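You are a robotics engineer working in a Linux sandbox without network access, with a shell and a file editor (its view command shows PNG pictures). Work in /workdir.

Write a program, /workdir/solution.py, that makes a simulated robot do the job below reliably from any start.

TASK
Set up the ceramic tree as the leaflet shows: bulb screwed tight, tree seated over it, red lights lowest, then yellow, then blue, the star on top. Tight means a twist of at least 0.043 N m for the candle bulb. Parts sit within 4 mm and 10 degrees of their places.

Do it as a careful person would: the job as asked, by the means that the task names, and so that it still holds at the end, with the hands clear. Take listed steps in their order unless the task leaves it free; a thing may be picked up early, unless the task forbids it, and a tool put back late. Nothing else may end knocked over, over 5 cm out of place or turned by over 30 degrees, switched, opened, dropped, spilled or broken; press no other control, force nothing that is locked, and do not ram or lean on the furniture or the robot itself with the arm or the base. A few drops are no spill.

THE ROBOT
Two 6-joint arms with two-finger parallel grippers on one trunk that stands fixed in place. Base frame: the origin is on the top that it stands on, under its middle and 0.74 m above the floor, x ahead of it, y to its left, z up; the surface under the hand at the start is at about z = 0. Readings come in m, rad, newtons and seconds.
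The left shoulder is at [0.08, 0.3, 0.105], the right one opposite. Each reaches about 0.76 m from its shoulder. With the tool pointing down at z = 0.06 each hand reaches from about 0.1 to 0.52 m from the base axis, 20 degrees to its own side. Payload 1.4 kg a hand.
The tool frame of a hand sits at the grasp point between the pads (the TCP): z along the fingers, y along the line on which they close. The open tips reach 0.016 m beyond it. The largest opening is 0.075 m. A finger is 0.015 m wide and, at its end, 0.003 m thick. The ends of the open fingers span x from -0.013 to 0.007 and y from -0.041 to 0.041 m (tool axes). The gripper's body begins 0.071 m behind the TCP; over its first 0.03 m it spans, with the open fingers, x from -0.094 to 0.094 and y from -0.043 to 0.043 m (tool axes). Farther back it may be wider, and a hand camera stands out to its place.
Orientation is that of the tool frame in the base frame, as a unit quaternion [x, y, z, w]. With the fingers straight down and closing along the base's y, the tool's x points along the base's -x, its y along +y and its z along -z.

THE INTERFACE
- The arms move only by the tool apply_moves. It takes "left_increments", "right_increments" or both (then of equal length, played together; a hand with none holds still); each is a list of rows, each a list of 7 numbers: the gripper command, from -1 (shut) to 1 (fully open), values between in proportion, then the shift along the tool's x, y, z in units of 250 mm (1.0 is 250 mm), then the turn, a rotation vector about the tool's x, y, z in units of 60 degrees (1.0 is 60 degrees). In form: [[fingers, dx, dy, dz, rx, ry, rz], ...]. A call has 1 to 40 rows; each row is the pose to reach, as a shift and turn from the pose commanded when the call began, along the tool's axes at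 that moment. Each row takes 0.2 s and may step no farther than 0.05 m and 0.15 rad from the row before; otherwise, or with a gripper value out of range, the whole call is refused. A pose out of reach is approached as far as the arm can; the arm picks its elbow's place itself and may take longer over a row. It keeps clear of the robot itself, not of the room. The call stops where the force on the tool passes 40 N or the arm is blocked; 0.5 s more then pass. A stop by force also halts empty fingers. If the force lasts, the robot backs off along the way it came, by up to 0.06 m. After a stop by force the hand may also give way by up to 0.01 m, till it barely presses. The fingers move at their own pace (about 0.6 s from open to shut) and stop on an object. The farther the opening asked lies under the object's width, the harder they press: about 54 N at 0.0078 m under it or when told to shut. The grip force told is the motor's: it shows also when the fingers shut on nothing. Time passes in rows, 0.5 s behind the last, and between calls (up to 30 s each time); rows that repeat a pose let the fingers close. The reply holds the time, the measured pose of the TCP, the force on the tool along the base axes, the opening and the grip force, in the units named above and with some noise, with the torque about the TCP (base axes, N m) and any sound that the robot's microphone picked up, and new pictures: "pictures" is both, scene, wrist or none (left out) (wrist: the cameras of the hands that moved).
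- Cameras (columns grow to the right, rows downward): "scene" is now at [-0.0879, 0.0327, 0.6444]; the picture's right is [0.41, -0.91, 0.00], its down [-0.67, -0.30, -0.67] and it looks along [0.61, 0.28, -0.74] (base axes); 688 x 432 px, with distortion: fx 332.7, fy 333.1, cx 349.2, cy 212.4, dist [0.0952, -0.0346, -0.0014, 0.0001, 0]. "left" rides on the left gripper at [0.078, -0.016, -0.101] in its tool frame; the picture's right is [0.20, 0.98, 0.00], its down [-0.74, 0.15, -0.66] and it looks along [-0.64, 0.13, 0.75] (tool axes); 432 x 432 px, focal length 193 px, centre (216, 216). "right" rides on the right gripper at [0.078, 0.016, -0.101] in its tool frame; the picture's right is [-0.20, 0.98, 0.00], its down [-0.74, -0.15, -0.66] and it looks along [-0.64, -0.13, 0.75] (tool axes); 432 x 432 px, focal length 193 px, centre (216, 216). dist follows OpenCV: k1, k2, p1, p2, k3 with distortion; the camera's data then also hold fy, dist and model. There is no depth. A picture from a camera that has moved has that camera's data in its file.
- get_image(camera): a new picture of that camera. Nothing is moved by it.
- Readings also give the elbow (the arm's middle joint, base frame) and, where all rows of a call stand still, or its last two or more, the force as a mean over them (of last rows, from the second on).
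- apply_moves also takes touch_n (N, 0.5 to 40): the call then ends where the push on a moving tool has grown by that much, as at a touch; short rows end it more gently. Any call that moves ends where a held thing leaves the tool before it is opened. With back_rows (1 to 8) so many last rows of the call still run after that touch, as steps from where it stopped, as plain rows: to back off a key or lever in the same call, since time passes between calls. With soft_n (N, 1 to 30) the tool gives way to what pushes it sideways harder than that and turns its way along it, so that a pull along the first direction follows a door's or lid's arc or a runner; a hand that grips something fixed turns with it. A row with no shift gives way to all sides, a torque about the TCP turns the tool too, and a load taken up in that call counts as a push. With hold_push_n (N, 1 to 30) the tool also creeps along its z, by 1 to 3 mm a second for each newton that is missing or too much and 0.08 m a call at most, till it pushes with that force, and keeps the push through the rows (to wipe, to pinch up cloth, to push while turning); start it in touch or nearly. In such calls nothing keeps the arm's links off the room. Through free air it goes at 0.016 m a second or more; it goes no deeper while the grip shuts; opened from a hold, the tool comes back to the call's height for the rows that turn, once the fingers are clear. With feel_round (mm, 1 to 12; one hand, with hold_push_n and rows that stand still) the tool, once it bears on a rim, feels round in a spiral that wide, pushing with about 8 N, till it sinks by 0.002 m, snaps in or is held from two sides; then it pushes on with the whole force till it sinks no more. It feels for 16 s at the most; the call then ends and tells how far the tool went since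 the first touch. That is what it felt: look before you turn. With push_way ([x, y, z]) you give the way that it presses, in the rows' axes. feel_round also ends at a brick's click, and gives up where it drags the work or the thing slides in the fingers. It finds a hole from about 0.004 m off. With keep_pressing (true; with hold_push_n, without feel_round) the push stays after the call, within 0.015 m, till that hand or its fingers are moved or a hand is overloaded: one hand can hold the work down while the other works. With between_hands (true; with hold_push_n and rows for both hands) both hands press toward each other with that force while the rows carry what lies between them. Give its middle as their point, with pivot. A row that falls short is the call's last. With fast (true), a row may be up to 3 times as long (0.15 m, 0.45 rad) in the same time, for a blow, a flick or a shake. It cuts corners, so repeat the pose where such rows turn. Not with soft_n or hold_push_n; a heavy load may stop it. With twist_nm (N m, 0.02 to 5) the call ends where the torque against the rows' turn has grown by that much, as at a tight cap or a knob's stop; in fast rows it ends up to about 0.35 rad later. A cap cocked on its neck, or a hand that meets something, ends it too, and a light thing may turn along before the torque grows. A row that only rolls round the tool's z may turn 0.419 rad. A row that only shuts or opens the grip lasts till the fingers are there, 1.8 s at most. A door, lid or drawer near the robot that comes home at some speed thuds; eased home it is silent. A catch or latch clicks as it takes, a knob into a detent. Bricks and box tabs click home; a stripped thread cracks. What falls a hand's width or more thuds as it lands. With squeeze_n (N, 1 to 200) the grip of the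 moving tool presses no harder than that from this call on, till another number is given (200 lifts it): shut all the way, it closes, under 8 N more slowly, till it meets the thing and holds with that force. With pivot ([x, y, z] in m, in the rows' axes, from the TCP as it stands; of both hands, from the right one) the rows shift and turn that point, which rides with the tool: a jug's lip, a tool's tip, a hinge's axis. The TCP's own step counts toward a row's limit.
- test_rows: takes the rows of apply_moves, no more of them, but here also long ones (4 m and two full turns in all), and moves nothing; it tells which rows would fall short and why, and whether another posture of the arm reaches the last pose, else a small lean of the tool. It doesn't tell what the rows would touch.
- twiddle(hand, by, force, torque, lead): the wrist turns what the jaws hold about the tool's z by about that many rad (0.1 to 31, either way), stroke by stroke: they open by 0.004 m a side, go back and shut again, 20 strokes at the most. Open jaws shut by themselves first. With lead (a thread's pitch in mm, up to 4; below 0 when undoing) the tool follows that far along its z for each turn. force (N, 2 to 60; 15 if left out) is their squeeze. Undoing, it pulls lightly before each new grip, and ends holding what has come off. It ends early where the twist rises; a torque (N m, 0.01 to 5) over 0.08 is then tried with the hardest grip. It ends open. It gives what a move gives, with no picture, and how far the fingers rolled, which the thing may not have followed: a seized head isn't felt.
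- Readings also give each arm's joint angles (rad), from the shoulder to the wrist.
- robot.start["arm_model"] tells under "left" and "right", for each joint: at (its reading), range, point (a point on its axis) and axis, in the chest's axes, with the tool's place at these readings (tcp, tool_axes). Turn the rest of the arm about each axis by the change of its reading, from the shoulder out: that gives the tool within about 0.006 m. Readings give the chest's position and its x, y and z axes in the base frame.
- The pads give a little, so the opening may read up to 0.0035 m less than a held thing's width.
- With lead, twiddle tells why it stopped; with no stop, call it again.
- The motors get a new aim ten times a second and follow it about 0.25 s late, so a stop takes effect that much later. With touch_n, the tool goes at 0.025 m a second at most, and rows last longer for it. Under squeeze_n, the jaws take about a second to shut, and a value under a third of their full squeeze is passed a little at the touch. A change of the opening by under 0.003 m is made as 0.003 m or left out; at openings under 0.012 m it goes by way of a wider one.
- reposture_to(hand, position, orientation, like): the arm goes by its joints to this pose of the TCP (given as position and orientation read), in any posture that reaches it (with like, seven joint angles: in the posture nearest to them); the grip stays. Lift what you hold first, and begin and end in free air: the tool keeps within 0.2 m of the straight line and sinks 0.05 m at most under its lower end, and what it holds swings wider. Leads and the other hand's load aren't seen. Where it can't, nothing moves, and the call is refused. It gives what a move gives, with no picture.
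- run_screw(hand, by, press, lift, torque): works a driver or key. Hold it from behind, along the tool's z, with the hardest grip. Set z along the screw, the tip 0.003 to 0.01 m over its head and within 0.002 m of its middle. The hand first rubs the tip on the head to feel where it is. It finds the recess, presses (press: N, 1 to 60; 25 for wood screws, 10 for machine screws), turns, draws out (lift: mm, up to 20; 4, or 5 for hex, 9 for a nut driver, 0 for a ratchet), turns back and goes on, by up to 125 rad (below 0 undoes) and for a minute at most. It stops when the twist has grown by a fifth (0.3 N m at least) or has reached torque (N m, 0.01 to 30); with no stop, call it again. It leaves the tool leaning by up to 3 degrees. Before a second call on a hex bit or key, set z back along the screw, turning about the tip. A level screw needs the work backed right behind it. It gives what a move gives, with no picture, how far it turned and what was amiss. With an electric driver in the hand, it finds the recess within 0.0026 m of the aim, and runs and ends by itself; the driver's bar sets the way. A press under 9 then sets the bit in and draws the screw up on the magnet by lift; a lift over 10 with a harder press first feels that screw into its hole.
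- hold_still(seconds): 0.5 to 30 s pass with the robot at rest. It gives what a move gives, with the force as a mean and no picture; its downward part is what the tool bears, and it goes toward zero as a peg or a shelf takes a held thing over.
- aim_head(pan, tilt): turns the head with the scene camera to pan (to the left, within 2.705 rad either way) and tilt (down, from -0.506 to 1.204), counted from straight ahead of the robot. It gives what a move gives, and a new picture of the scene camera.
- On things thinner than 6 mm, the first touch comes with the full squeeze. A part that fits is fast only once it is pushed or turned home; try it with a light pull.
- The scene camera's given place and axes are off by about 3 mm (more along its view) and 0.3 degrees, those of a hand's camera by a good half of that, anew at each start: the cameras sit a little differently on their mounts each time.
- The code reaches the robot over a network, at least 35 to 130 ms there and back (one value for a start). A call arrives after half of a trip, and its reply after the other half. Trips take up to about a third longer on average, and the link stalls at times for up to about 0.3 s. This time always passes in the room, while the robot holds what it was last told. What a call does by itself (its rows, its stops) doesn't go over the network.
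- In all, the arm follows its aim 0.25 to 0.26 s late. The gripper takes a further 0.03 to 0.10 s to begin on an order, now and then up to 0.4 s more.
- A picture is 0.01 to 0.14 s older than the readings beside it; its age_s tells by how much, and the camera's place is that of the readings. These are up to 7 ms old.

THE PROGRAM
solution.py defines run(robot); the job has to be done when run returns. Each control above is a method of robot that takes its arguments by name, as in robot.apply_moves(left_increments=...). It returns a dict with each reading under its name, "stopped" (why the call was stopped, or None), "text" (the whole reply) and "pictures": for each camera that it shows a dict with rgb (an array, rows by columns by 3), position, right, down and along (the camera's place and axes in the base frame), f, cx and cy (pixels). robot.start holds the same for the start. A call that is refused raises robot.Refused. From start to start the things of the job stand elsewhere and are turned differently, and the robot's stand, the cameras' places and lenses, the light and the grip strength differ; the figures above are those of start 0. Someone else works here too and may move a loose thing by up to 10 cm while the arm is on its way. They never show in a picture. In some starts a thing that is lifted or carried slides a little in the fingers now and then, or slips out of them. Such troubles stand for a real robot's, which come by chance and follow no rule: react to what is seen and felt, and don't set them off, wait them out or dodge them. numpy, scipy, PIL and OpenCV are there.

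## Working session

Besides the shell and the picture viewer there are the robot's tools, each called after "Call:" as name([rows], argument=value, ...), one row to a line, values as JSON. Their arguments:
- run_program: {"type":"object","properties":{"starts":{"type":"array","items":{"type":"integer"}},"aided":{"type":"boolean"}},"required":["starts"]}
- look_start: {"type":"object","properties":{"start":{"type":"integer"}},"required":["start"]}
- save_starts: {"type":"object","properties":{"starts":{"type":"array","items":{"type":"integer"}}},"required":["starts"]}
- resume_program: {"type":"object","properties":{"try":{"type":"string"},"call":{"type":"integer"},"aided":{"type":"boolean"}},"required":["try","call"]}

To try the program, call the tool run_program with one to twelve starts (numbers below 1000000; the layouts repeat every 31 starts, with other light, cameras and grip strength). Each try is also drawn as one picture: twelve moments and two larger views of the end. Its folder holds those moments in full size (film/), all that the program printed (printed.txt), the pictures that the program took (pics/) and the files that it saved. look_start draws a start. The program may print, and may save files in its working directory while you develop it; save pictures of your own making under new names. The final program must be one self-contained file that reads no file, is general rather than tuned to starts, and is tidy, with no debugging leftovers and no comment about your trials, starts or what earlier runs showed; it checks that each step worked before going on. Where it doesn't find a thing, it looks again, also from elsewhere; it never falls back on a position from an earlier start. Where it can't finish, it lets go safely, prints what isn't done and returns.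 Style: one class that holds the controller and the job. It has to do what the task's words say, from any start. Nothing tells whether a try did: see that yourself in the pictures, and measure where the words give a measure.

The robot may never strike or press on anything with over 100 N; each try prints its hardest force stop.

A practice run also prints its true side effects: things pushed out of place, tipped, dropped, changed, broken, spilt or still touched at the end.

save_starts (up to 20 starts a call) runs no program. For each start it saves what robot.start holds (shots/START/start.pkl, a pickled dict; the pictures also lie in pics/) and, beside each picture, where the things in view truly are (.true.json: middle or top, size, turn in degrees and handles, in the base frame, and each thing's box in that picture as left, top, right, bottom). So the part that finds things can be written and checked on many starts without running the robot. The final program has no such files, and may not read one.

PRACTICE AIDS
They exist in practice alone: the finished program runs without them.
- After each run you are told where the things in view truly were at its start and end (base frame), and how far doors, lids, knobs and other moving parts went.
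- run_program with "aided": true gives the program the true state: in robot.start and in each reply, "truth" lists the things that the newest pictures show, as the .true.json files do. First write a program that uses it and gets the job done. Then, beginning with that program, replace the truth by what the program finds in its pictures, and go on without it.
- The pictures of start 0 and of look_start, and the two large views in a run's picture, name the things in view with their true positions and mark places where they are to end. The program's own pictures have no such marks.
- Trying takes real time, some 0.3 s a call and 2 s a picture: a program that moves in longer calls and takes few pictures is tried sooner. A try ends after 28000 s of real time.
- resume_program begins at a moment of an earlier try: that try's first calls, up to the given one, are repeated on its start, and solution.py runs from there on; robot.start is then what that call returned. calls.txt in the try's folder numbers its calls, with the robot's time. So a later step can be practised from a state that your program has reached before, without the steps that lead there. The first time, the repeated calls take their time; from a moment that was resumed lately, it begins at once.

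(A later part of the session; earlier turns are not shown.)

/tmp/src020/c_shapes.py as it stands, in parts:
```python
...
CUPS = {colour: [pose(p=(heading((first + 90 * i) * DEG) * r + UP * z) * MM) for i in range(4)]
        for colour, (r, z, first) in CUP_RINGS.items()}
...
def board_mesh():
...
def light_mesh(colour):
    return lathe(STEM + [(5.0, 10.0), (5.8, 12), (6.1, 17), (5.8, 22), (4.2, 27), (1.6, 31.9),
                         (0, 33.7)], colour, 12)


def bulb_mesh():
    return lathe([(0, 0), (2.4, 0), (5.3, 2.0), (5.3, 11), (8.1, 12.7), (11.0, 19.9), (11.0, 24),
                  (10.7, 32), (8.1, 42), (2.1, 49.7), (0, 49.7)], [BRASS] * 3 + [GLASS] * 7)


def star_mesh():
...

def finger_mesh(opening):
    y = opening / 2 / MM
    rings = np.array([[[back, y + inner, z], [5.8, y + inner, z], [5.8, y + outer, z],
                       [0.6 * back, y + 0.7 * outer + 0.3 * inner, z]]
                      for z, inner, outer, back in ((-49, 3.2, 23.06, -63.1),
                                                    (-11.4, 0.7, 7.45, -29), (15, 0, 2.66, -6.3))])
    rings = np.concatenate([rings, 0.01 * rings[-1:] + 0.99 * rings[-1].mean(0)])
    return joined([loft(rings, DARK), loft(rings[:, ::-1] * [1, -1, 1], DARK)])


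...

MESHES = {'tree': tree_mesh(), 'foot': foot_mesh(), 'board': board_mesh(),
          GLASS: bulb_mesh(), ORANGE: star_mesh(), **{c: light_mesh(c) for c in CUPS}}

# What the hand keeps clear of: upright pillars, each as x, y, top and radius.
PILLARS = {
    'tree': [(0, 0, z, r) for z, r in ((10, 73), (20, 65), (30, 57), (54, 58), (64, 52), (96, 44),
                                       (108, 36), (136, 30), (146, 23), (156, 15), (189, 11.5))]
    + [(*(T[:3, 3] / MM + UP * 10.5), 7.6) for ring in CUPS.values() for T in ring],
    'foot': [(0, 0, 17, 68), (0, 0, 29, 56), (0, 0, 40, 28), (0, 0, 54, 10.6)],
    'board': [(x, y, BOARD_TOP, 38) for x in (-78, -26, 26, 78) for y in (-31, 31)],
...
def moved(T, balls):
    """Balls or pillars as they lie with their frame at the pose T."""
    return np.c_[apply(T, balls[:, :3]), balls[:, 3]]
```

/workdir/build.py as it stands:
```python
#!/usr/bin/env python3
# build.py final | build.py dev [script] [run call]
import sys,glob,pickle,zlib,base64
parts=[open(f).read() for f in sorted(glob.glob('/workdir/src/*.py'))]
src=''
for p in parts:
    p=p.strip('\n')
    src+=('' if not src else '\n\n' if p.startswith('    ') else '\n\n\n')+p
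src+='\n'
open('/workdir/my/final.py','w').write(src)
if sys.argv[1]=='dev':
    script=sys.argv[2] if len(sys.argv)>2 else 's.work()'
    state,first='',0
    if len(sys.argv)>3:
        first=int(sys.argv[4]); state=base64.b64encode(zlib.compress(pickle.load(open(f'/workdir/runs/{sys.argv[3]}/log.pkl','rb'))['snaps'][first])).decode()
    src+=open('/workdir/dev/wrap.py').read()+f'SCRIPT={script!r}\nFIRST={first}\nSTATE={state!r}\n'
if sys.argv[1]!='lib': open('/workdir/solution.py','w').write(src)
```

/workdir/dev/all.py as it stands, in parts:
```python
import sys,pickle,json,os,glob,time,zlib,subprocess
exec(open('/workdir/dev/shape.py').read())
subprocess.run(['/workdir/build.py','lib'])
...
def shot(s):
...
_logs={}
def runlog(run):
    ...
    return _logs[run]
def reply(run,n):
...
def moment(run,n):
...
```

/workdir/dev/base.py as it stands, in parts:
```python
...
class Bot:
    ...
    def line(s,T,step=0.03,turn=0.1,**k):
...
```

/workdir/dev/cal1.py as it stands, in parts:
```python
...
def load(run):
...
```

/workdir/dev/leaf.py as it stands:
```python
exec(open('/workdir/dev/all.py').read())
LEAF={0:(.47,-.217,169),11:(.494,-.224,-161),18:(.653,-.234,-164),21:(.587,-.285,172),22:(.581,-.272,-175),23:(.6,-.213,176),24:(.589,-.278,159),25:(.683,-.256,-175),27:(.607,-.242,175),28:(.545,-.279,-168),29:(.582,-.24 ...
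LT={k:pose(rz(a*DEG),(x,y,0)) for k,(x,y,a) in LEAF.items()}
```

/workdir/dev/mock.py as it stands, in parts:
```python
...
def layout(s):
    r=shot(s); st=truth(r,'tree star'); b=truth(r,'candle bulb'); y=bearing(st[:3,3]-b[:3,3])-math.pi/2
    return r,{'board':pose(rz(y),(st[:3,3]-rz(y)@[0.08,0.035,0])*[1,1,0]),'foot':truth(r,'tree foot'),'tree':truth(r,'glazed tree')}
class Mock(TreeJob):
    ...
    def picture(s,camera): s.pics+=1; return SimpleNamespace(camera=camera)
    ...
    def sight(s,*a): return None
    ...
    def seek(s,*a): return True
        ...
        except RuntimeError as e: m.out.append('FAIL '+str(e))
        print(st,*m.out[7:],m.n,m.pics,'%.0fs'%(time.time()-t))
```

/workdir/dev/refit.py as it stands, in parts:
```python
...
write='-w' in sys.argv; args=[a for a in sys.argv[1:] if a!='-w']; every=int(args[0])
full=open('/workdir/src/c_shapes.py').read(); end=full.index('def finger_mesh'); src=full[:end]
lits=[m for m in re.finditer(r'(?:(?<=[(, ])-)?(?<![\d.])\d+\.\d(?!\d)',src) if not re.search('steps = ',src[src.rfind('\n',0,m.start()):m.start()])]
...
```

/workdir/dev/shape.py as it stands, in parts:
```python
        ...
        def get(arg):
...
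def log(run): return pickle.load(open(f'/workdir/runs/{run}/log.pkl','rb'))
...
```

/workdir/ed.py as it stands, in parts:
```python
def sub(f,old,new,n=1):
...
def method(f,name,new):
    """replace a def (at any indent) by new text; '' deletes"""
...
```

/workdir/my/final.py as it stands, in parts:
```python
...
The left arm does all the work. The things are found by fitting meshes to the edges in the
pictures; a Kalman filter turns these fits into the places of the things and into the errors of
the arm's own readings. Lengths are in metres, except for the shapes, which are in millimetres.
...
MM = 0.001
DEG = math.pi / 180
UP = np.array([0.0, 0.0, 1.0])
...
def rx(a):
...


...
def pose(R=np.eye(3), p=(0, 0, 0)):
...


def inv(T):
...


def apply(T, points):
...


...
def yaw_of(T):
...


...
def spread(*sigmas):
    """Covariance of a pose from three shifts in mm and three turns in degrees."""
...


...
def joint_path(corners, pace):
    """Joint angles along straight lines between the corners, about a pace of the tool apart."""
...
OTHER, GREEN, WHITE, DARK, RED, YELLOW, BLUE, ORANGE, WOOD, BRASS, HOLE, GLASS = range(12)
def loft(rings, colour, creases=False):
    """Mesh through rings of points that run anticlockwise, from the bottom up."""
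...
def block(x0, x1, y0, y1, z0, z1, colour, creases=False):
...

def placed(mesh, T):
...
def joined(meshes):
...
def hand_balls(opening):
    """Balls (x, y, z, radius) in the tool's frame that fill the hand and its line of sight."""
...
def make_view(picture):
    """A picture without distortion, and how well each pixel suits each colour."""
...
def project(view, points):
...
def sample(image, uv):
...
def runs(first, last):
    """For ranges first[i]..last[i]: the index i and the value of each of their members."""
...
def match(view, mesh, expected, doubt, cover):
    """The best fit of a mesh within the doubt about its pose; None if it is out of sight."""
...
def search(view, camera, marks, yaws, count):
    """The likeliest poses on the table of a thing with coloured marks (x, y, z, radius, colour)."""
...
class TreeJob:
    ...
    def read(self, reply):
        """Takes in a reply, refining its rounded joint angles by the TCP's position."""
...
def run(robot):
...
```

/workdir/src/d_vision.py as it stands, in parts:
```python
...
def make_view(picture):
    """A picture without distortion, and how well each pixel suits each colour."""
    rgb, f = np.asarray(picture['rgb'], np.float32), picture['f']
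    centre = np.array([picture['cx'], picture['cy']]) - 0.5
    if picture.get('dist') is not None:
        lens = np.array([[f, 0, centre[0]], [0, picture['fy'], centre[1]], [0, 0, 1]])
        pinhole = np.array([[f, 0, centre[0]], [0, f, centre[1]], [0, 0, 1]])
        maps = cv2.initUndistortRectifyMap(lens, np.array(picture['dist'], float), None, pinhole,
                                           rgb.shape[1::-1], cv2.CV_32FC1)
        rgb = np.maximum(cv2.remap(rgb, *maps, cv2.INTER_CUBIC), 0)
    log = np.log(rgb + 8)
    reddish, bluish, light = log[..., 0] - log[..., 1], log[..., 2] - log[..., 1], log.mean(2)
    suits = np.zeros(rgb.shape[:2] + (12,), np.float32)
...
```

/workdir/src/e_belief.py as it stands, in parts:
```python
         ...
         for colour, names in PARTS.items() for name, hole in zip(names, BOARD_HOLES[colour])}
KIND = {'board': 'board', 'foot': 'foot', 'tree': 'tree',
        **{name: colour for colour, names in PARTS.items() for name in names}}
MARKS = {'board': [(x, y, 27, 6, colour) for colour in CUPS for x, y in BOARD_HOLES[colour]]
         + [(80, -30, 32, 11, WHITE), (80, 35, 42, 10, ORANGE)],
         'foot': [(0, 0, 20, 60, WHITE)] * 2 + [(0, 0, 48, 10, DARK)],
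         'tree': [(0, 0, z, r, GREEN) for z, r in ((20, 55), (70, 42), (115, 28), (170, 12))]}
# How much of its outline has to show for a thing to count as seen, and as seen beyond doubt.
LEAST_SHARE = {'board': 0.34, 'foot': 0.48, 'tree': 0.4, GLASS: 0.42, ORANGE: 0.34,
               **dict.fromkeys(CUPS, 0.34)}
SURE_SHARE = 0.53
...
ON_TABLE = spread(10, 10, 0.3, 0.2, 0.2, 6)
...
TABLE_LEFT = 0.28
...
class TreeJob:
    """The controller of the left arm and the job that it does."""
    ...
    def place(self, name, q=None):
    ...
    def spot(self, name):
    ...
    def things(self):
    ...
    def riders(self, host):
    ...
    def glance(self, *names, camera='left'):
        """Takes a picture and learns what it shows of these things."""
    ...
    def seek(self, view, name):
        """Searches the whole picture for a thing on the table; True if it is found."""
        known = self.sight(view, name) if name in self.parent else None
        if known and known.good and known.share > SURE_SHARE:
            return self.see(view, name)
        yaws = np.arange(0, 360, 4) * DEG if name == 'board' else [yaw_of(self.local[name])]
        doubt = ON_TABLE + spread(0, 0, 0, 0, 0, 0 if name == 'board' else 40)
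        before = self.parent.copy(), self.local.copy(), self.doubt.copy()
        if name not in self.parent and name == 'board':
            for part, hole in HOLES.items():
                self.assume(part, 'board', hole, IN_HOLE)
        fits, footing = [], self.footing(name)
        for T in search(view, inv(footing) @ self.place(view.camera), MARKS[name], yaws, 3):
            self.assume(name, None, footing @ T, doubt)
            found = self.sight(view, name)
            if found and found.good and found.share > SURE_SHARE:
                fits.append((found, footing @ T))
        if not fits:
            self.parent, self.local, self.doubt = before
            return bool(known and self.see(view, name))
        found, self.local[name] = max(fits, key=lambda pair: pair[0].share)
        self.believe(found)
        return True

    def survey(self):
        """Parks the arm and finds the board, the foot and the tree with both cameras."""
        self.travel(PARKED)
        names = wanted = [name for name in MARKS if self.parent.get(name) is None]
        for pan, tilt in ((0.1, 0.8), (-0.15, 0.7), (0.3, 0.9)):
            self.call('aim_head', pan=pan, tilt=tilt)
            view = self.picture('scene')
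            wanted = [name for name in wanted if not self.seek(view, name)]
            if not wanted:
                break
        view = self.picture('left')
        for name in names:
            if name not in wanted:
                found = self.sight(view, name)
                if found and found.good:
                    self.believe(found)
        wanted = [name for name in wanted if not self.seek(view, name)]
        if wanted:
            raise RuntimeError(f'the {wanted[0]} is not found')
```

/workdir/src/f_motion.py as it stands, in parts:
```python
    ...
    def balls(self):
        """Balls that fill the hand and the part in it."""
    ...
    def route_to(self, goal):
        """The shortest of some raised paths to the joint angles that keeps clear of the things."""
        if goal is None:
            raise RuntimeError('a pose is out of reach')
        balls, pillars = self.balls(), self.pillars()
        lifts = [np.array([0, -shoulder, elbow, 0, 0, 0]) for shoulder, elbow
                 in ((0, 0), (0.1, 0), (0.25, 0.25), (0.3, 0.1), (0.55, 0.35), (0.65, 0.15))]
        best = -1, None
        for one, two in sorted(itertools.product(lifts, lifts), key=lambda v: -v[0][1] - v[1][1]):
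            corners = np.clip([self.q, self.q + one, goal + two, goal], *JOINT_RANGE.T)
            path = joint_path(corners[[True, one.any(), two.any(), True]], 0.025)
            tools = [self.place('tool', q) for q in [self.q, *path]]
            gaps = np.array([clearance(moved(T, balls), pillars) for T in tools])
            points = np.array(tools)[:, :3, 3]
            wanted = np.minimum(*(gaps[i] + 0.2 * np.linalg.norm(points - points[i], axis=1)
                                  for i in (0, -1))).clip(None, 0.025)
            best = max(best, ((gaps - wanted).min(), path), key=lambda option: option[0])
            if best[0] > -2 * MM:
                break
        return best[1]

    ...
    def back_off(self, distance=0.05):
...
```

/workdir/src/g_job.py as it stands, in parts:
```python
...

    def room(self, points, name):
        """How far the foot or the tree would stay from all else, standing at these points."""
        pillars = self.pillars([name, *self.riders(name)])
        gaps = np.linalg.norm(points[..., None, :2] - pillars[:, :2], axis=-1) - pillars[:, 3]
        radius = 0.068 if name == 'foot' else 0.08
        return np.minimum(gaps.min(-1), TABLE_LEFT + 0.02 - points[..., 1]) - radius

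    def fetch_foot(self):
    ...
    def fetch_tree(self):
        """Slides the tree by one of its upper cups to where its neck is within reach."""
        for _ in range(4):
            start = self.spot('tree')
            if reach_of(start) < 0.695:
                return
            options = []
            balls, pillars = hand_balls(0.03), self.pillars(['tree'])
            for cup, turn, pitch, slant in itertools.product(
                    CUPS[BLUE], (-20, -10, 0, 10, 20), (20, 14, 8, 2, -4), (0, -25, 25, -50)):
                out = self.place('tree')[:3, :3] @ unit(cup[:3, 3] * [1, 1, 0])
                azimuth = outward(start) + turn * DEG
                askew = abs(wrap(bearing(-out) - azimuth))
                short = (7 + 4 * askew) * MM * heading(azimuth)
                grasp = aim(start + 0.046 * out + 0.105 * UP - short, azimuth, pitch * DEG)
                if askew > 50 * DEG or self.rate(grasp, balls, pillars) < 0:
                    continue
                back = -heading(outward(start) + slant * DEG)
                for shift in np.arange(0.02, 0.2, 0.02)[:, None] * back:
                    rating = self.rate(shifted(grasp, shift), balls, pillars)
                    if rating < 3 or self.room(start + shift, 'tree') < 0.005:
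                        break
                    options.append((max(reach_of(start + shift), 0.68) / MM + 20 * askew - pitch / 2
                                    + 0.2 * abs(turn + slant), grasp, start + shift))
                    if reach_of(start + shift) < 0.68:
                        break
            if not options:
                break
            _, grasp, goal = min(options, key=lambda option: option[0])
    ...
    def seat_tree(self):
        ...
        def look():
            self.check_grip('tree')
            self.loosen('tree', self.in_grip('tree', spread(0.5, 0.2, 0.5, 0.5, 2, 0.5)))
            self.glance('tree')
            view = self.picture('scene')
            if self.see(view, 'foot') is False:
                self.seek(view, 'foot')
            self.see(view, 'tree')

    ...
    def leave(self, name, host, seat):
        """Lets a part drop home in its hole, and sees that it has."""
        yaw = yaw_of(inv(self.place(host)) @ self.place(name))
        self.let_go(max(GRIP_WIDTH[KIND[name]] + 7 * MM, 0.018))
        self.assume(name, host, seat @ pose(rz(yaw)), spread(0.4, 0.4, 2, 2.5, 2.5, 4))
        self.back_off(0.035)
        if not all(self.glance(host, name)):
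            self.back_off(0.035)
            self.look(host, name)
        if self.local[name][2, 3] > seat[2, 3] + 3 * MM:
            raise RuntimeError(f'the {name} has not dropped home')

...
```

View /workdir/my/m.jpg

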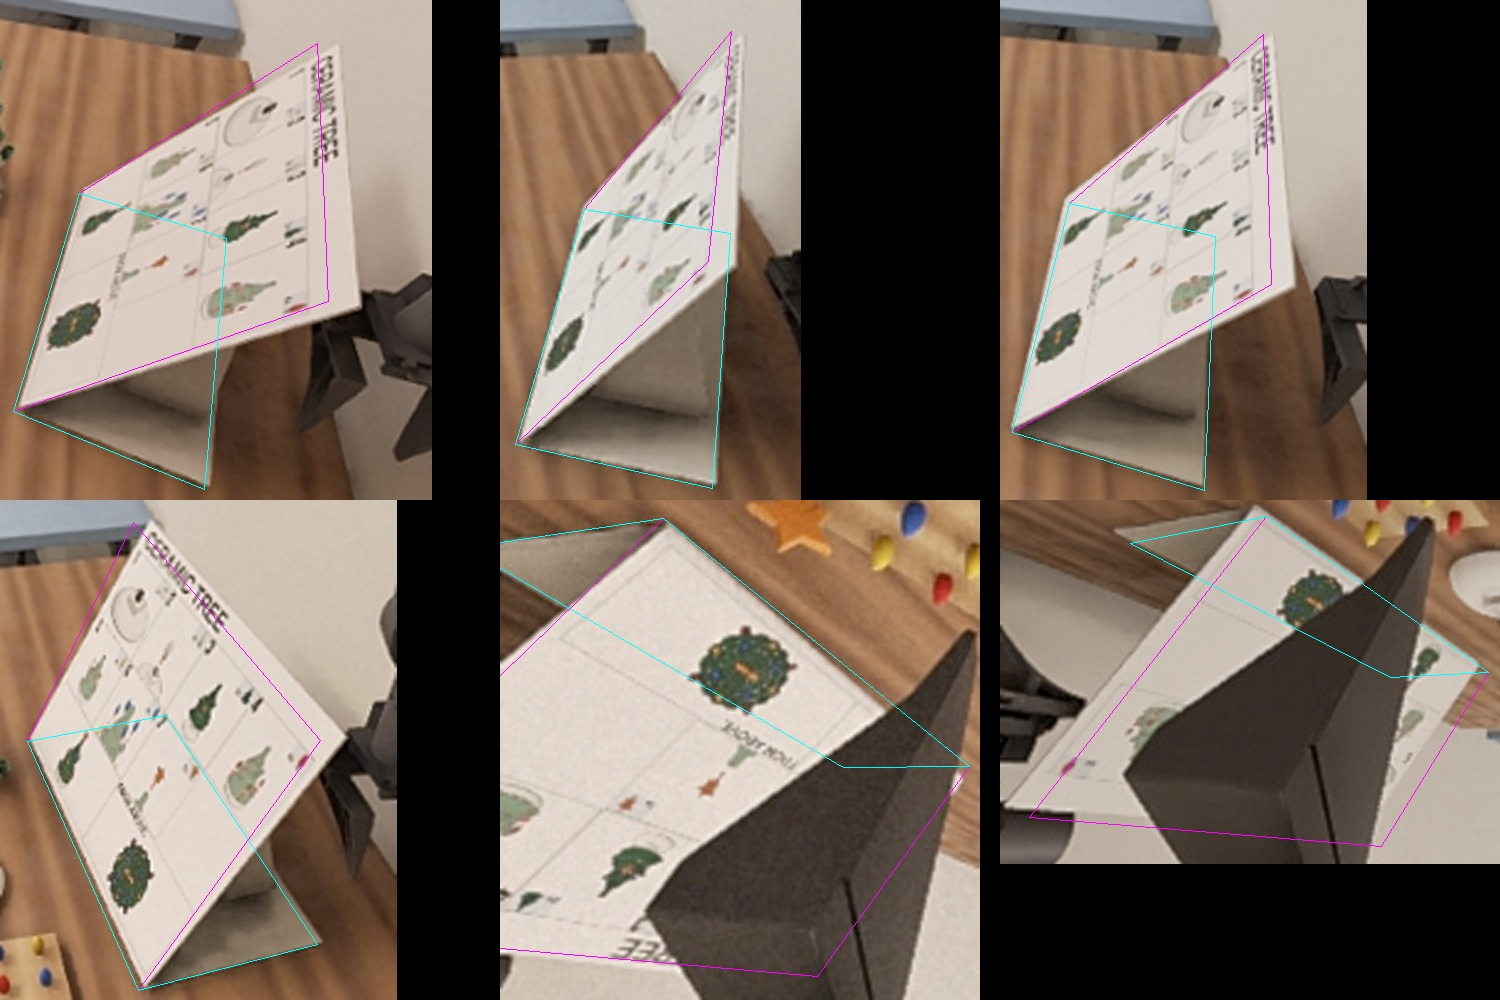

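```bash
cd /workdir; cat > /tmp/a.py <<'E'
exec(open('/workdir/dev/leaf.py').read())
S,X=np.mgrid[330:-20:-1,-230:230]; P=np.dstack([X,-95+S*0.5,3+S*0.866])*MM
acc=[];g=[]
for s in (0,11,21,22,23,27,29,30):
    v=make_view(shot(s)['pictures']['scene']); uv=project(v,apply(inv(v.told)@LT[s],P)); acc.append(sample(v.rgb,uv)); g.append(np.dstack([sample(v.suits[...,c].copy(),uv) for c in (DARK,GREEN,WHITE)]))
im=np.hstack([np.median(acc,0)[...,::-1],255*np.median(g,0)]).clip(0,255).astype(np.uint8); im=cv2.resize(im,None,fx=1.5,fy=1.5,interpolation=cv2.INTER_CUBIC)
for x in range(-200,201,50): cv2.line(im,(int((x+230)*1.5),0),(int((x+230)*1.5),525),(255,0,0),1); cv2.putText(im,str(x),(int((x+230)*1.5),12),0,0.4,(0,0,255))
for s in range(0,301,50): cv2.line(im,(0,int((330-s)*1.5)),(690,int((330-s)*1.5)),(255,0,0),1); cv2.putText(im,str(s),(0,int((330-s)*1.5)),0,0.4,(0,0,255))
cv2.imwrite('my/m.jpg',im)
E
python3 /tmp/a.py
```

```text
(no output)
```

View /workdir/my/m.jpg

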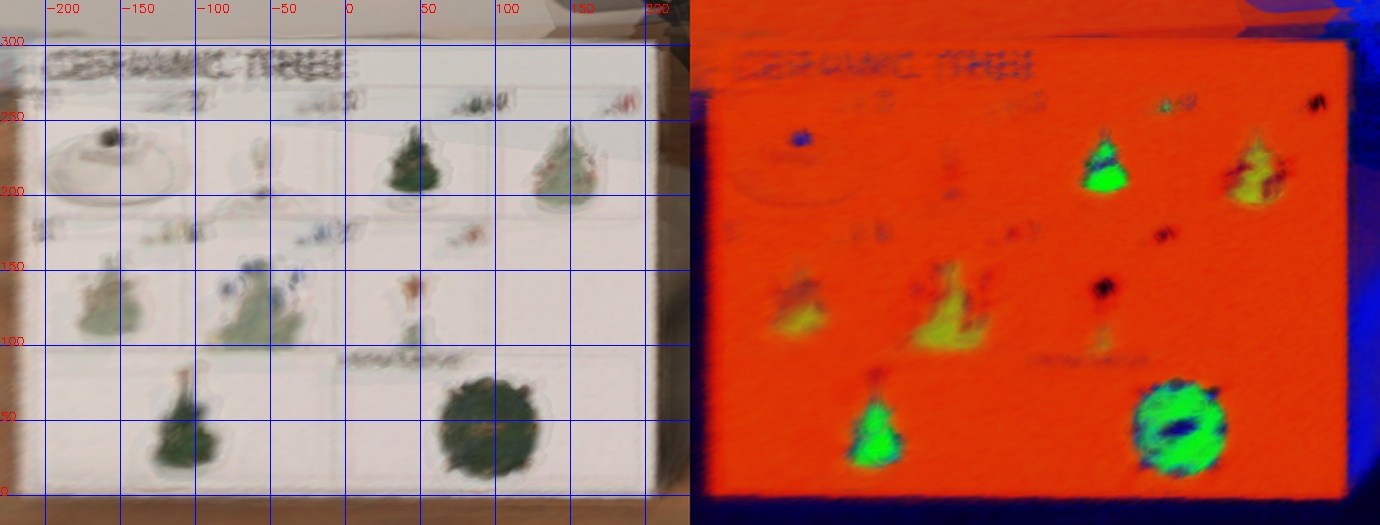

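```bash
cd /workdir; grep -n "pillars\|clearance" src/*.py | cut -c1-150; cat > /tmp/e.py <<'E'
from ed import *
import re
C='c_shapes.py'
sub(C,"def finger_mesh(opening):",'''def leaflet_mesh():
    """The leaflet's leaning plate with its darkest drawings, and the plate on which it stands."""
    def drawing(corners):
        ring = np.c_[corners, np.full(len(corners), 0.2)]
        return loft([ring, 0.001 * ring + 0.999 * ring.mean(0)], GREEN)

    a = np.arange(16) * math.pi / 8
    plate = joined([block(-210, 210, 0, 303, -3, 0, WHITE),
                    drawing((96, 44) + 31 * np.c_[np.cos(a), np.sin(a)]),
                    drawing([(-129, 21), (-85, 21), (-107, 72)]),
                    drawing([(28, 203), (64, 203), (46, 246)])])
    return joined([placed(plate, pose(rx(60 * DEG), (0, -0.095, 0.003))),
                   block(-210, 210, -94, 96, 0, 3, WHITE)])


def finger_mesh(opening):''')
sub(C,"""'board': board_mesh(),
          GLASS: bulb_mesh(), ORANGE: star_mesh(), **{c: light_mesh(c) for c in CUPS}}""","""'board': board_mesh(),
          'leaflet': leaflet_mesh(), GLASS: bulb_mesh(), ORANGE: star_mesh(),
          **{colour: light_mesh(colour) for colour in CUPS}}""")
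method(C,'clearance','''
def distances(points, obstacles):
    """How far each point is from the nearest of the obstacles: pillars, and the leaflet's wedge."""
    pillars, leaflet = obstacles
    x, y, z = np.split(apply(inv(leaflet), points), 3, -1)
    slope = np.maximum.reduce([0.5 * z - 0.866 * (y + 0.096), np.abs(y) - 0.096, z - 0.265])
    side = np.linalg.norm(points[..., None, :2] - pillars[:, :2], axis=-1) - pillars[:, 3]
    side = np.concatenate([side, np.abs(x) - 0.21], -1)
    above = np.concatenate([points[..., 2:] - pillars[:, 2], slope], -1)
    return np.where((side > 0) & (above > 0), np.hypot(side, above), np.maximum(side, above)).min(-1)


def clearance(balls, obstacles):
    """The least distance from the balls to the obstacles and the table."""
    return (np.minimum(distances(balls[:, :3], obstacles), balls[:, 2]) - balls[:, 3]).min()
''')
B='e_belief.py'
sub(B,"KIND = {'board': 'board', 'foot'","KIND = {'leaflet': 'leaflet', 'board': 'board', 'foot'")
sub(B,"MARKS = {'board': [","""MARKS = {'leaflet': [(96, -73, 41, 28, GREEN), (-107, -76, 36, 17, GREEN), (46, 13, 190, 15, GREEN),
                     (-57, -37, 103, 20, GREEN), (146, 10, 185, 18, GREEN),
                     *[(x, -85, 20, 24, WHITE) for x in (-185, 0, 185)]],
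         'board': [""")
sub(B,"""LEAST_SHARE = {'board': 0.34, 'foot': 0.48, 'tree': 0.4, GLASS: 0.42, ORANGE: 0.34,
               **dict""","""LEAST_SHARE = {'leaflet': 0.36, 'board': 0.34, 'foot': 0.48, 'tree': 0.4, GLASS: 0.42, ORANGE: 0.34,
               **dict""")
sub(B,"""        yaws = np.arange(0, 360, 4) * DEG if name == 'board' else [yaw_of(self.local[name])]
        doubt = ON_TABLE + spread(0, 0, 0, 0, 0, 0 if name == 'board' else 40)
""","""        yaws, doubt = np.arange(0, 360, 4) * DEG, ON_TABLE
        if name in ('foot', 'tree'):
            yaws, doubt = [yaw_of(self.local[name])], ON_TABLE + spread(0, 0, 0, 0, 0, 40)
""")
method('f_motion.py','pillars','''
    def obstacles(self, ignored=()):
        """The pillars of the things that stand about, and the leaflet's pose."""
        stack = [moved(self.place(name), np.array(PILLARS[KIND[name]]) * MM) for name in self.things()
                 if name not in ('leaflet', *ignored, *self.riders('tool'))]
        leaflet = self.place('leaflet') if 'leaflet' in self.parent else pose(p=-UP)
        return np.vstack([np.zeros((0, 4)), *stack]), leaflet
''')
for f in ('f_motion.py','g_job.py'):
    s=open('/workdir/src/'+f).read(); s=s.replace('"""The pillars','"""The PILL').replace('pillars','obstacles').replace('"""The PILL','"""The pillars'); open('/workdir/src/'+f,'w').write(s)
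method('g_job.py','room','''
    def room(self, points, name):
        """How far the foot or the tree would stay from all else, standing at these points."""
        gaps = distances(points * [1, 1, 0], self.obstacles([name, *self.riders(name)]))
        radius = 0.068 if name == 'foot' else 0.08
        return np.minimum(gaps, TABLE_LEFT + 0.02 - points[..., 1]) - radius
''')
sub('f_motion.py',"""            path = joint_path(corners[[True, one.any(), two.any(), True]], 0.025)
            tools = [self.place('tool', q) for q in [self.q, *path]]
""","""            corners = corners[[True, one.any(), two.any(), True]]
            tools = [self.place('tool', q) for q in [self.q, *joint_path(corners, 5 * MM)]]
""")
sub('f_motion.py',"""            best = max(best, ((gaps - wanted).min(), path), key=lambda option: option[0])
            if best[0] > -2 * MM:
                break
        return best[1]""","""            best = max(best, ((gaps - wanted).min(), corners), key=lambda option: option[0])
            if best[0] > -2 * MM:
                break
        path = joint_path(best[1], 0.025)
        return joint_path([self.q, path[0]], 0.01) + path[1:]""")
sub('g_job.py',"""        self.back_off(0.035)
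        if not all(self.glance(host, name)):""","""        self.back_off(0.05 if name == 'star' else 0.035)
        if not all(self.glance(host, name)):""")
E
PYTHONPATH=/workdir python3 /tmp/e.py; grep -n "distances" src/f_motion.py
cat > /tmp/a.py <<'E'
exec(open('/workdir/dev/leaf.py').read())
for s in [i for i in range(31) if i!=26]+[44,50,81,57]:
    r=shot(s); out=[]; runs=sorted(glob.glob(f'runs/0[12][0289]_start{s}'))
    views=[make_view(r['pictures']['scene'])]
    if runs: run=runs[-1][5:]; views+=[make_view(list(reply(run,n)['pictures'].values())[0]) for n in(2,3)]; _logs.clear()
    for v in views:
        fs=[(match(v,MESHES['leaflet'],inv(v.told)@T,ON_TABLE+spread(3,3,5,.5,.5,1)*(1 if v.rgb.shape[1]>500 else 16),None),k) for k,T in enumerate(search(v,v.told,MARKS['leaflet'],np.arange(0,360,4)*DEG,3))]
        f,k=max([x for x in fs if x[0]],key=lambda x:x[0].share); T=v.told@f.pose
        out.append('%.2f/%d (%d %d %d)'%(f.share,k,*T[:2,3]*1000,yaw_of(T)/DEG))
    print(s,*out,LEAF.get(s,''))
E
python3 /tmp/a.py
```

```text
src/c_shapes.py:115:# What the hand keeps clear of: upright pillars, each as x, y, top and radius.
src/c_shapes.py:142:def clearance(balls, pillars):
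src/c_shapes.py:143:    """The least distance from the balls to the pillars and the table."""
src/c_shapes.py:144:    side = np.linalg.norm(balls[:, None, :2] - pillars[:, :2], axis=2) - pillars[:, 3]
src/c_shapes.py:145:    above = balls[:, None, 2] - pillars[:, 2]
src/c_shapes.py:151:    """Balls or pillars as they lie with their frame at the pose T."""
src/f_motion.py:76:    def pillars(self, ignored=()):
src/f_motion.py:91:        balls, pillars = self.balls(), self.pillars()
src/f_motion.py:99:            gaps = np.array([clearance(moved(T, balls), pillars) for T in tools])
src/f_motion.py:126:    def rate(self, T, balls, pillars, hover=0.05):
src/f_motion.py:127:        """How well the hand gets to a pose, as a clearance in mm; below 0 it doesn't."""
src/f_motion.py:133:            rating = min(rating, clearance(moved(U, balls), pillars) / MM + 1,
src/f_motion.py:143:        pillars, options = self.pillars(ignored), []
src/f_motion.py:145:            rating = self.rate(T, balls, pillars)
src/f_motion.py:153:        balls, pillars = hand_balls(opening), self.pillars(ignored)
src/f_motion.py:156:            return self.rate(aim(point, azimuth, pitch), balls, pillars, 0.035) > 2
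src/g_job.py:5:        pillars = self.pillars([name, *self.riders(name)])
src/g_job.py:6:        gaps = np.linalg.norm(points[..., None, :2] - pillars[:, :2], axis=-1) - pillars[:, 3]
src/g_job.py:39:            balls, pillars = hand_balls(0.03), self.pillars(['tree'])
src/g_job.py:47:                if askew > 50 * DEG or self.rate(grasp, balls, pillars) < 0:
src/g_job.py:51:                    rating = self.rate(shifted(grasp, shift), balls, pillars)
src/g_job.py:198:        balls, pillars = hand_balls(0.045), self.pillars(['tree'])
src/g_job.py:205:            rating = min(self.rate(T, balls, pillars, 0.02) for T in poses)
164:    def close_in(self, name, grasp, opening, distances=(0.05, 0.02, 0)):
169:        self.travel(self.joints_for(withdrawn(self.place(name) @ grasp, distances[0])), name)
170:        for distance in distances:Traceback (most recent call last):
  File "/tmp/a.py", line 7, in <module>
    fs=[(match(v,MESHES['leaflet'],inv(v.told)@T,ON_TABLE+spread(3,3,5,.5,.5,1)*(1 if v.rgb.shape[1]>500 else 16),None),k) for k,T in enumerate(search(v,v.told,MARKS['leaflet'],np.arange(0,360,4)*DEG,3))]
         ~~~~~^^^^^^^^^^^^^^^^^^^^^^^^^^^^^^^^^^^^^^^^^^^^^^^^^^^^^^^^^^^^^^^^^^^^^^^^^^^^^^^^^^^^^^^^^^^^^^^^^^^^^^^^^
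  File "/workdir/my/final.py", line 673, in match
    fits = [fit(view, mesh, expected, doubt, cover, reaches=(2, 2))]
            ~~~^^^^^^^^^^^^^^^^^^^^^^^^^^^^^^^^^^^^^^^^^^^^^^^^^^^^
  File "/workdir/my/final.py", line 622, in fit
    line = outline(view, mesh, T, cover)
  File "/workdir/my/final.py", line 548, in outline
    depth, colour = render(view, mesh)
                    ~~~~~~^^^^^^^^^^^^
  File "/workdir/my/final.py", line 517, in render
    face, row = runs(top, bottom)
                ~~~~^^^^^^^^^^^^^
TypeError: 'list' object is not callable
```

```bash
cd /workdir; sed -i 's/distances=(0.05/stops=(0.05/; s/grasp, distances\[0\]/grasp, stops[0]/; s/for distance in distances:/for distance in stops:/' src/f_motion.py; sed -i 's/; runs=sorted/; rr=sorted/; s/if runs: run=runs\[-1\]/if rr: run=rr[-1]/' /tmp/a.py; python3 /tmp/a.py 2>&1 | tail -36
```

```text
0 0.83/2 (466 -217 168) 0.83/0 (465 -216 168) 0.45/0 (472 -217 168) (0.47, -0.217, 169)
1 0.77/1 (593 -287 172) 0.78/1 (594 -287 172) 0.28/2 (663 5 -113) 
Traceback (most recent call last):
  File "/tmp/a.py", line 5, in <module>
    if rr: run=rr[-1][5:]; views+=[make_view(list(reply(run,n)['pictures'].values())[0]) for n in(2,3)]; _logs.clear()
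                                             ~~~~~~~~~~~~~~~~~~~~~~~~~~~~~~~~~~~~~~~^^^
IndexError: list index out of range
```

```bash
cd /workdir; sed -i "s/for n in(2,3)\]/for n in(2,3) if reply(run,n)['pictures']]/" /tmp/a.py; python3 /tmp/a.py 2>&1 | tail -36
```

```text
0 0.83/2 (466 -217 168) 0.83/0 (465 -216 168) 0.45/0 (472 -217 168) (0.47, -0.217, 169)
1 0.77/1 (593 -287 172) 0.78/1 (594 -287 172) 0.28/2 (663 5 -113) 
2 0.93/0 (537 -200 -177) 
3 0.72/0 (616 -280 160) 
4 0.76/0 (695 -250 164) 0.78/0 (697 -250 164) 0.21/1 (549 169 -15) 
5 0.79/1 (535 -245 173) 0.79/1 (535 -245 173) 0.56/2 (548 -239 174) 
6 0.76/0 (620 -279 168) 0.76/0 (622 -281 169) 0.29/1 (516 47 54) 
7 0.69/0 (587 -280 -175) 0.74/0 (587 -278 -175) 0.25/2 (624 3 -4) 
8 0.80/0 (519 -258 174) 
9 0.96/0 (456 -167 -176) 0.95/0 (455 -168 -176) 0.55/1 (472 -178 -170) 
10 0.61/0 (595 -305 -171) 0.67/1 (596 -305 -170) 0.22/2 (684 113 -2) 
11 0.93/0 (494 -220 -161) 0.91/0 (493 -221 -161) 0.55/0 (482 -223 -164) (0.494, -0.224, -161)
12 0.82/0 (609 -246 -174) 0.78/1 (610 -247 -174) 0.51/2 (498 -294 112) 
13 0.89/0 (540 -178 -149) 0.90/1 (541 -177 -149) 0.55/2 (525 -167 -151) 
14 0.76/0 (577 -269 -171) 0.75/1 (578 -269 -171) 0.42/2 (528 -263 -169) 
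15 0.76/0 (659 -254 173) 0.77/0 (660 -255 173) 0.26/1 (572 -2 49) 
16 0.79/1 (671 -226 -179) 0.76/1 (671 -226 -179) 0.21/2 (432 54 73) 
17 0.70/0 (642 -253 -168) 0.72/2 (646 -253 -168) 0.34/1 (607 9 84) 
18 0.76/0 (651 -234 -164) 0.76/0 (651 -234 -164) 0.22/0 (559 62 57) (0.653, -0.234, -164)
19 0.39/0 (475 26 -95) 
20 0.17/0 (770 134 12) 0.43/2 (621 -211 156) 0.23/1 (531 31 83) 
21 0.77/1 (594 -287 172) 0.77/0 (592 -288 171) 0.30/1 (770 -108 176) (0.587, -0.285, 172)
22 0.91/0 (580 -268 -175) 0.79/0 (582 -269 -175) 0.30/0 (736 -84 145) (0.581, -0.272, -175)
23 0.85/0 (603 -212 175) 0.91/0 (601 -213 175) 0.18/1 (553 167 -15) (0.6, -0.213, 176)
24 0.79/0 (590 -277 159) 0.76/0 (592 -277 159) 0.28/0 (568 22 32) (0.589, -0.278, 159)
25 0.71/1 (692 -253 -174) 0.72/0 (689 -252 -174) 0.32/0 (845 -147 -59) (0.683, -0.256, -175)
27 0.77/1 (610 -240 174) 0.80/1 (611 -240 174) 0.34/2 (599 -9 22) (0.607, -0.242, 175)
28 0.70/0 (539 -275 -168) 0.70/0 (538 -276 -168) 0.53/1 (530 -296 -166) (0.545, -0.279, -168)
29 0.77/0 (585 -242 170) 0.79/0 (585 -242 170) 0.28/1 (794 110 -6) (0.582, -0.249, 170)
30 0.82/0 (592 -256 -174) 0.81/1 (592 -256 -174) 0.25/2 (587 -133 -84) (0.591, -0.253, -175)
44 0.89/0 (543 -175 -149) 
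50 0.67/0 (484 26 -94) 
81 0.69/0 (488 32 -94) 
57 0.89/1 (643 -222 -174) 
```

```bash
cd /workdir; cat > /tmp/a.py <<'E'
exec(open('/workdir/dev/all.py').read())
S=[i for i in range(31) if i!=26]+[44,50,75,81,57]
for c in('scene','left','right'):
    P=[]
    for s in S:
        im=shot(s)['pictures'][c]['rgb'].reshape(-1,3).astype(float); l=im[:,2]; b=im[(l>np.percentile(l,85))&(l<=np.percentile(l,97))].mean(0); P.append((np.percentile(im[:,1],90),*np.log(b[[0,2]]/b[1])*100))
    P=np.array(P); print(c,*np.sort(P[:,0]).astype(int),'| r',np.percentile(P[:,1],[0,50,100]),'b',np.percentile(P[:,2],[0,50,100]),'darkest',[S[i] for i in np.argsort(P[:,0])[:4]])
for run in('022_start0','022_start23'):
    print([int(np.percentile(p['rgb'][...,1],90)) for n in range(1,750,7) for c,p in reply(run,n)['pictures'].items() if c=='left'],np.percentile(shot(int(run[9:]))['pictures']['left']['rgb'][...,1],90))
E
python3 /tmp/a.py
```

```text
scene 83 151 151 155 156 161 161 163 163 164 169 169 171 171 171 172 172 174 175 175 177 178 178 180 183 185 185 186 187 189 190 193 195 201 212 | r [-7.76  4.53  8.4 ] b [-9.14 -3.98  5.32] darkest [19, 16, 81, 6]
left 138 146 147 148 148 150 153 153 154 155 155 156 157 157 158 159 159 160 162 162 162 163 165 165 167 169 169 170 170 175 178 179 184 195 204 | r [ 3.05  6.29 19.8 ] b [-12.76  -5.86  -1.31] darkest [50, 5, 11, 3]
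right 123 124 127 131 132 133 136 136 142 143 145 146 147 149 150 152 154 156 157 157 157 159 160 161 162 165 167 168 169 172 172 173 176 184 188 | r [ 1.57  9.09 14.3 ] b [-21.41 -11.18  -3.05] darkest [11, 6, 24, 8]
[193, 194, 187, 191, 172, 201, 182, 186, 185, 172, 173, 186, 181, 207, 190, 174, 183, 179, 188, 197, 176, 186, 205, 183, 192] 169.0
[179, 167, 177, 171, 180, 163, 176, 161, 160, 183, 167, 163, 191, 175, 152, 169, 164, 173, 166, 167, 166, 173, 174, 158, 161, 176] 148.0
```

```bash
cd /workdir; cat > /tmp/e.py <<'E'
from ed import *
sub('d_vision.py',"""    centre = np.array([picture['cx'], picture['cy']]) - 0.5
""","""    rgb = rgb * max(1.0, 155 / float(np.percentile(rgb[..., 1], 90) + 1))
    centre = np.array([picture['cx'], picture['cy']]) - 0.5
""")
sub('d_vision.py','"""A picture without distortion, and how','"""A picture, brightened if dark and without distortion, and how')
B='e_belief.py'
sub(B,"'leaflet': 0.36,","'leaflet': 0.28,")
sub(B,"            if found and found.good and found.share > SURE_SHARE:\n                fits","            if found and found.good and found.share > LEAST_SHARE[name] + 0.1:\n                fits")
sub(B,"        names = wanted = [name for name in MARKS if self.parent.get(name) is None]","        names = wanted = [n for n in ('board', 'foot', 'tree') if self.parent.get(n) is None]")
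sub(B,"""            view = self.picture('scene')
            wanted =""","""            view = self.picture('scene')
            self.seek(view, 'leaflet')
            wanted =""")
sub(B,"MARKS[name], yaws, 3)","MARKS[name], yaws, 4)")
G='g_job.py'
sub(G,"""            options = []
            balls, obstacles = hand_balls(0.03)""","""            options, least = [], min(self.room(start, 'tree') - 2 * MM, 0.005)
            balls, obstacles = hand_balls(0.03)""")
sub(G,"self.room(start + shift, 'tree') < 0.005:","self.room(start + shift, 'tree') < least:")
M='dev/mock.py'
sub(M,"    return r,{'board'","    return r,{'leaflet':pickle.load(open('/workdir/my/leaf.pkl','rb'))[s],'board'")
sub(M,"print(st,*m.out[7:],m.n","print(st,*(m.out[:m.out.index(next(o for o in m.out if o[:1]=='r' and '/' in o))] if 'star' in m.seats and 'ALL' not in os.environ else m.out),np.round(m.spot('foot')[:2],2),m.n")
E
PYTHONPATH=/workdir python3 /tmp/e.py; cat > /tmp/a.py <<'E'
exec(open('/workdir/dev/all.py').read())
L={}
for s in [i for i in range(31) if i!=26]+[57]:
    r=shot(s) if s!=20 else reply('020_start20',2); j=TreeJob(SimpleNamespace(start=r)); v=j.picture('scene')
    if j.seek(v,'leaflet'): L[s]=j.place('leaflet')
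    else: print('no',s)
    if s in(19,20): print(s,j.sight(v,'leaflet').share,L[s][:3,3]*1000,yaw_of(L[s])/DEG)
pickle.dump(L,open('my/leaf.pkl','wb'))
E
python3 /tmp/a.py; cat > dev/mk.sh <<'E'
(python3 dev/mock.py 0 1 2 3 4 5 6 7 8 9 10 11 12 13 14 > /tmp/m1 & sleep 2; python3 dev/mock.py 15 16 17 18 20 21 22 23 24 25 57 27 28 29 30 >/tmp/m2; wait) 2>&1 | tail -5; cat /tmp/m1 /tmp/m2 | grep -v "is set up" | uniq | sed 's/ \+/ /g' | cut -c1-200
E
bash dev/mk.sh
```

```text
19 0.672731073010564 [472.1   24.75   0.01] -95.09696668237483
20 0.4284581468728814 [ 622.82 -209.23    0.02] 155.85325358725444
0 foot(az0,p48) r0.575>0.489 r0.747>0.675 screw58:119 screw58:119 tree(az0,p20) [ 0.43 -0.01] 390 219 32s
1 foot(az0,p47) r0.572>0.468 r0.740>0.668 screw58:119 screw58:119 tree(az0,p19) [0.48 0.09] 374 210 30s
2 foot(az0,p48) r0.590>0.469 r0.764>0.675 screw58:119 screw58:119 tree(az0,p19) [0.51 0.16] 392 221 28s
3 foot(az0,p48) r0.567>0.479 r0.745>0.665 screw58:119 screw58:119 tree(az0,p19) [0.53 0.21] 390 219 27s
4 foot(az0,p48) r0.582>0.470 r0.754>0.665 screw58:119 screw58:119 tree(az0,p19) [0.51 0.18] 391 220 31s
5 foot(az0,p48) r0.556>0.476 r0.756>0.667 screw58:119 screw58:119 tree(az0,p19) [0.5 0.11] 389 218 26s
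6 foot(az0,p48) r0.592>0.472 r0.741>0.669 screw58:119 screw58:119 tree(az0,p19) [0.49 0.11] 390 219 27s
7 foot(az0,p48) r0.593>0.471 r0.765>0.665 screw58:119 screw58:119 tree(az0,p20) [ 0.39 -0.03] 376 212 26s
8 foot(az0,p48) r0.591>0.472 r0.763>0.674 screw58:119 screw58:119 tree(az0,p19) [0.51 0.17] 378 214 29s
9 foot(az0,p47) r0.566>0.470 r0.781>0.661 screw58:119 screw58:119 tree(az0,p19) [0.52 0.19] 376 212 32s
10 foot(az0,p48) r0.598>0.469 r0.763>0.674 screw58:119 screw58:119 tree(az0,p20) [0.51 0.18] 377 213 27s
11 foot(az0,p48) r0.565>0.470 r0.732>0.672 screw58:119 screw58:119 tree(az0,p20) [0.51 0.17] 375 211 27s
12 foot(az0,p48) r0.589>0.469 r0.780>0.680 screw58:119 screw58:119 tree(az0,p20) [0.5 0.13] 375 211 27s
13 foot(az0,p48) r0.578>0.472 r0.785>0.684 screw58:119 screw58:119 tree(az0,p19) [0.5 0.13] 393 222 26s
14 foot(az0,p47) r0.565>0.469 r0.772>0.666 screw58:119 screw58:119 tree(az0,p19) [0.5 0.14] 375 211 30s
15 foot(az0,p48) r0.595>0.470 r0.739>0.668 screw58:119 screw58:119 tree(az0,p19) [0.51 0.16] 376 212 31s
16 foot(az0,p48) r0.567>0.470 r0.722>0.669 screw58:119 screw58:119 tree(az0,p19) [0.5 0.13] 374 210 29s
17 foot(az0,p48) r0.597>0.470 r0.756>0.676 screw58:119 screw58:119 tree(az0,p19) [0.49 0.11] 374 210 28s
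18 foot(az0,p48) r0.575>0.470 r0.716>0.663 screw58:119 screw58:119 tree(az0,p19) [0.42 0. ] 390 219 30s
20 foot(az0,p48) r0.594>0.489 r0.722>0.668 screw58:119 screw58:119 tree(az0,p19) [0.54 0.2 ] 407 229 28s
21 foot(az0,p48) r0.583>0.472 r0.786>0.666 screw58:119 screw58:119 tree(az0,p19) [ 0.38 -0.05] 393 222 29s
22 foot(az0,p47) r0.571>0.472 r0.802>0.678 screw58:119 screw58:119 tree(az0,p19) [0.5 0.14] 377 213 26s
23 foot(az0,p48) r0.579>0.470 r0.747>0.675 screw58:119 screw58:119 tree(az0,p20) [0.52 0.19] 390 219 28s
24 foot(az0,p48) r0.591>0.469 r0.769>0.669 screw58:119 screw58:119 tree(az0,p19) [0.51 0.17] 408 230 31s
25 foot(az0,p48) r0.590>0.470 r0.774>0.667 screw58:119 screw58:119 tree(az0,p19) [0.49 0.12] 376 212 29s
57 foot(az0,p48) r0.583>0.472 r0.765>0.665 screw58:119 screw58:119 tree(az0,p19) [0.5 0.12] 375 211 28s
27 foot(az0,p48) r0.596>0.468 r0.738>0.667 screw58:119 screw58:119 tree(az0,p19) [0.5 0.14] 405 227 26s
28 foot(az0,p48) r0.589>0.470 r0.732>0.679 screw58:119 screw58:119 tree(az0,p19) [0.5 0.14] 374 210 27s
29 foot(az0,p48) r0.580>0.471 r0.725>0.671 screw58:119 screw58:119 tree(az0,p19) [0.51 0.17] 390 219 28s
30 foot(az0,p48) r0.577>0.467 r0.751>0.679 screw58:119 screw58:119 tree(az0,p19) [0.48 0.1 ] 375 211 28s
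```

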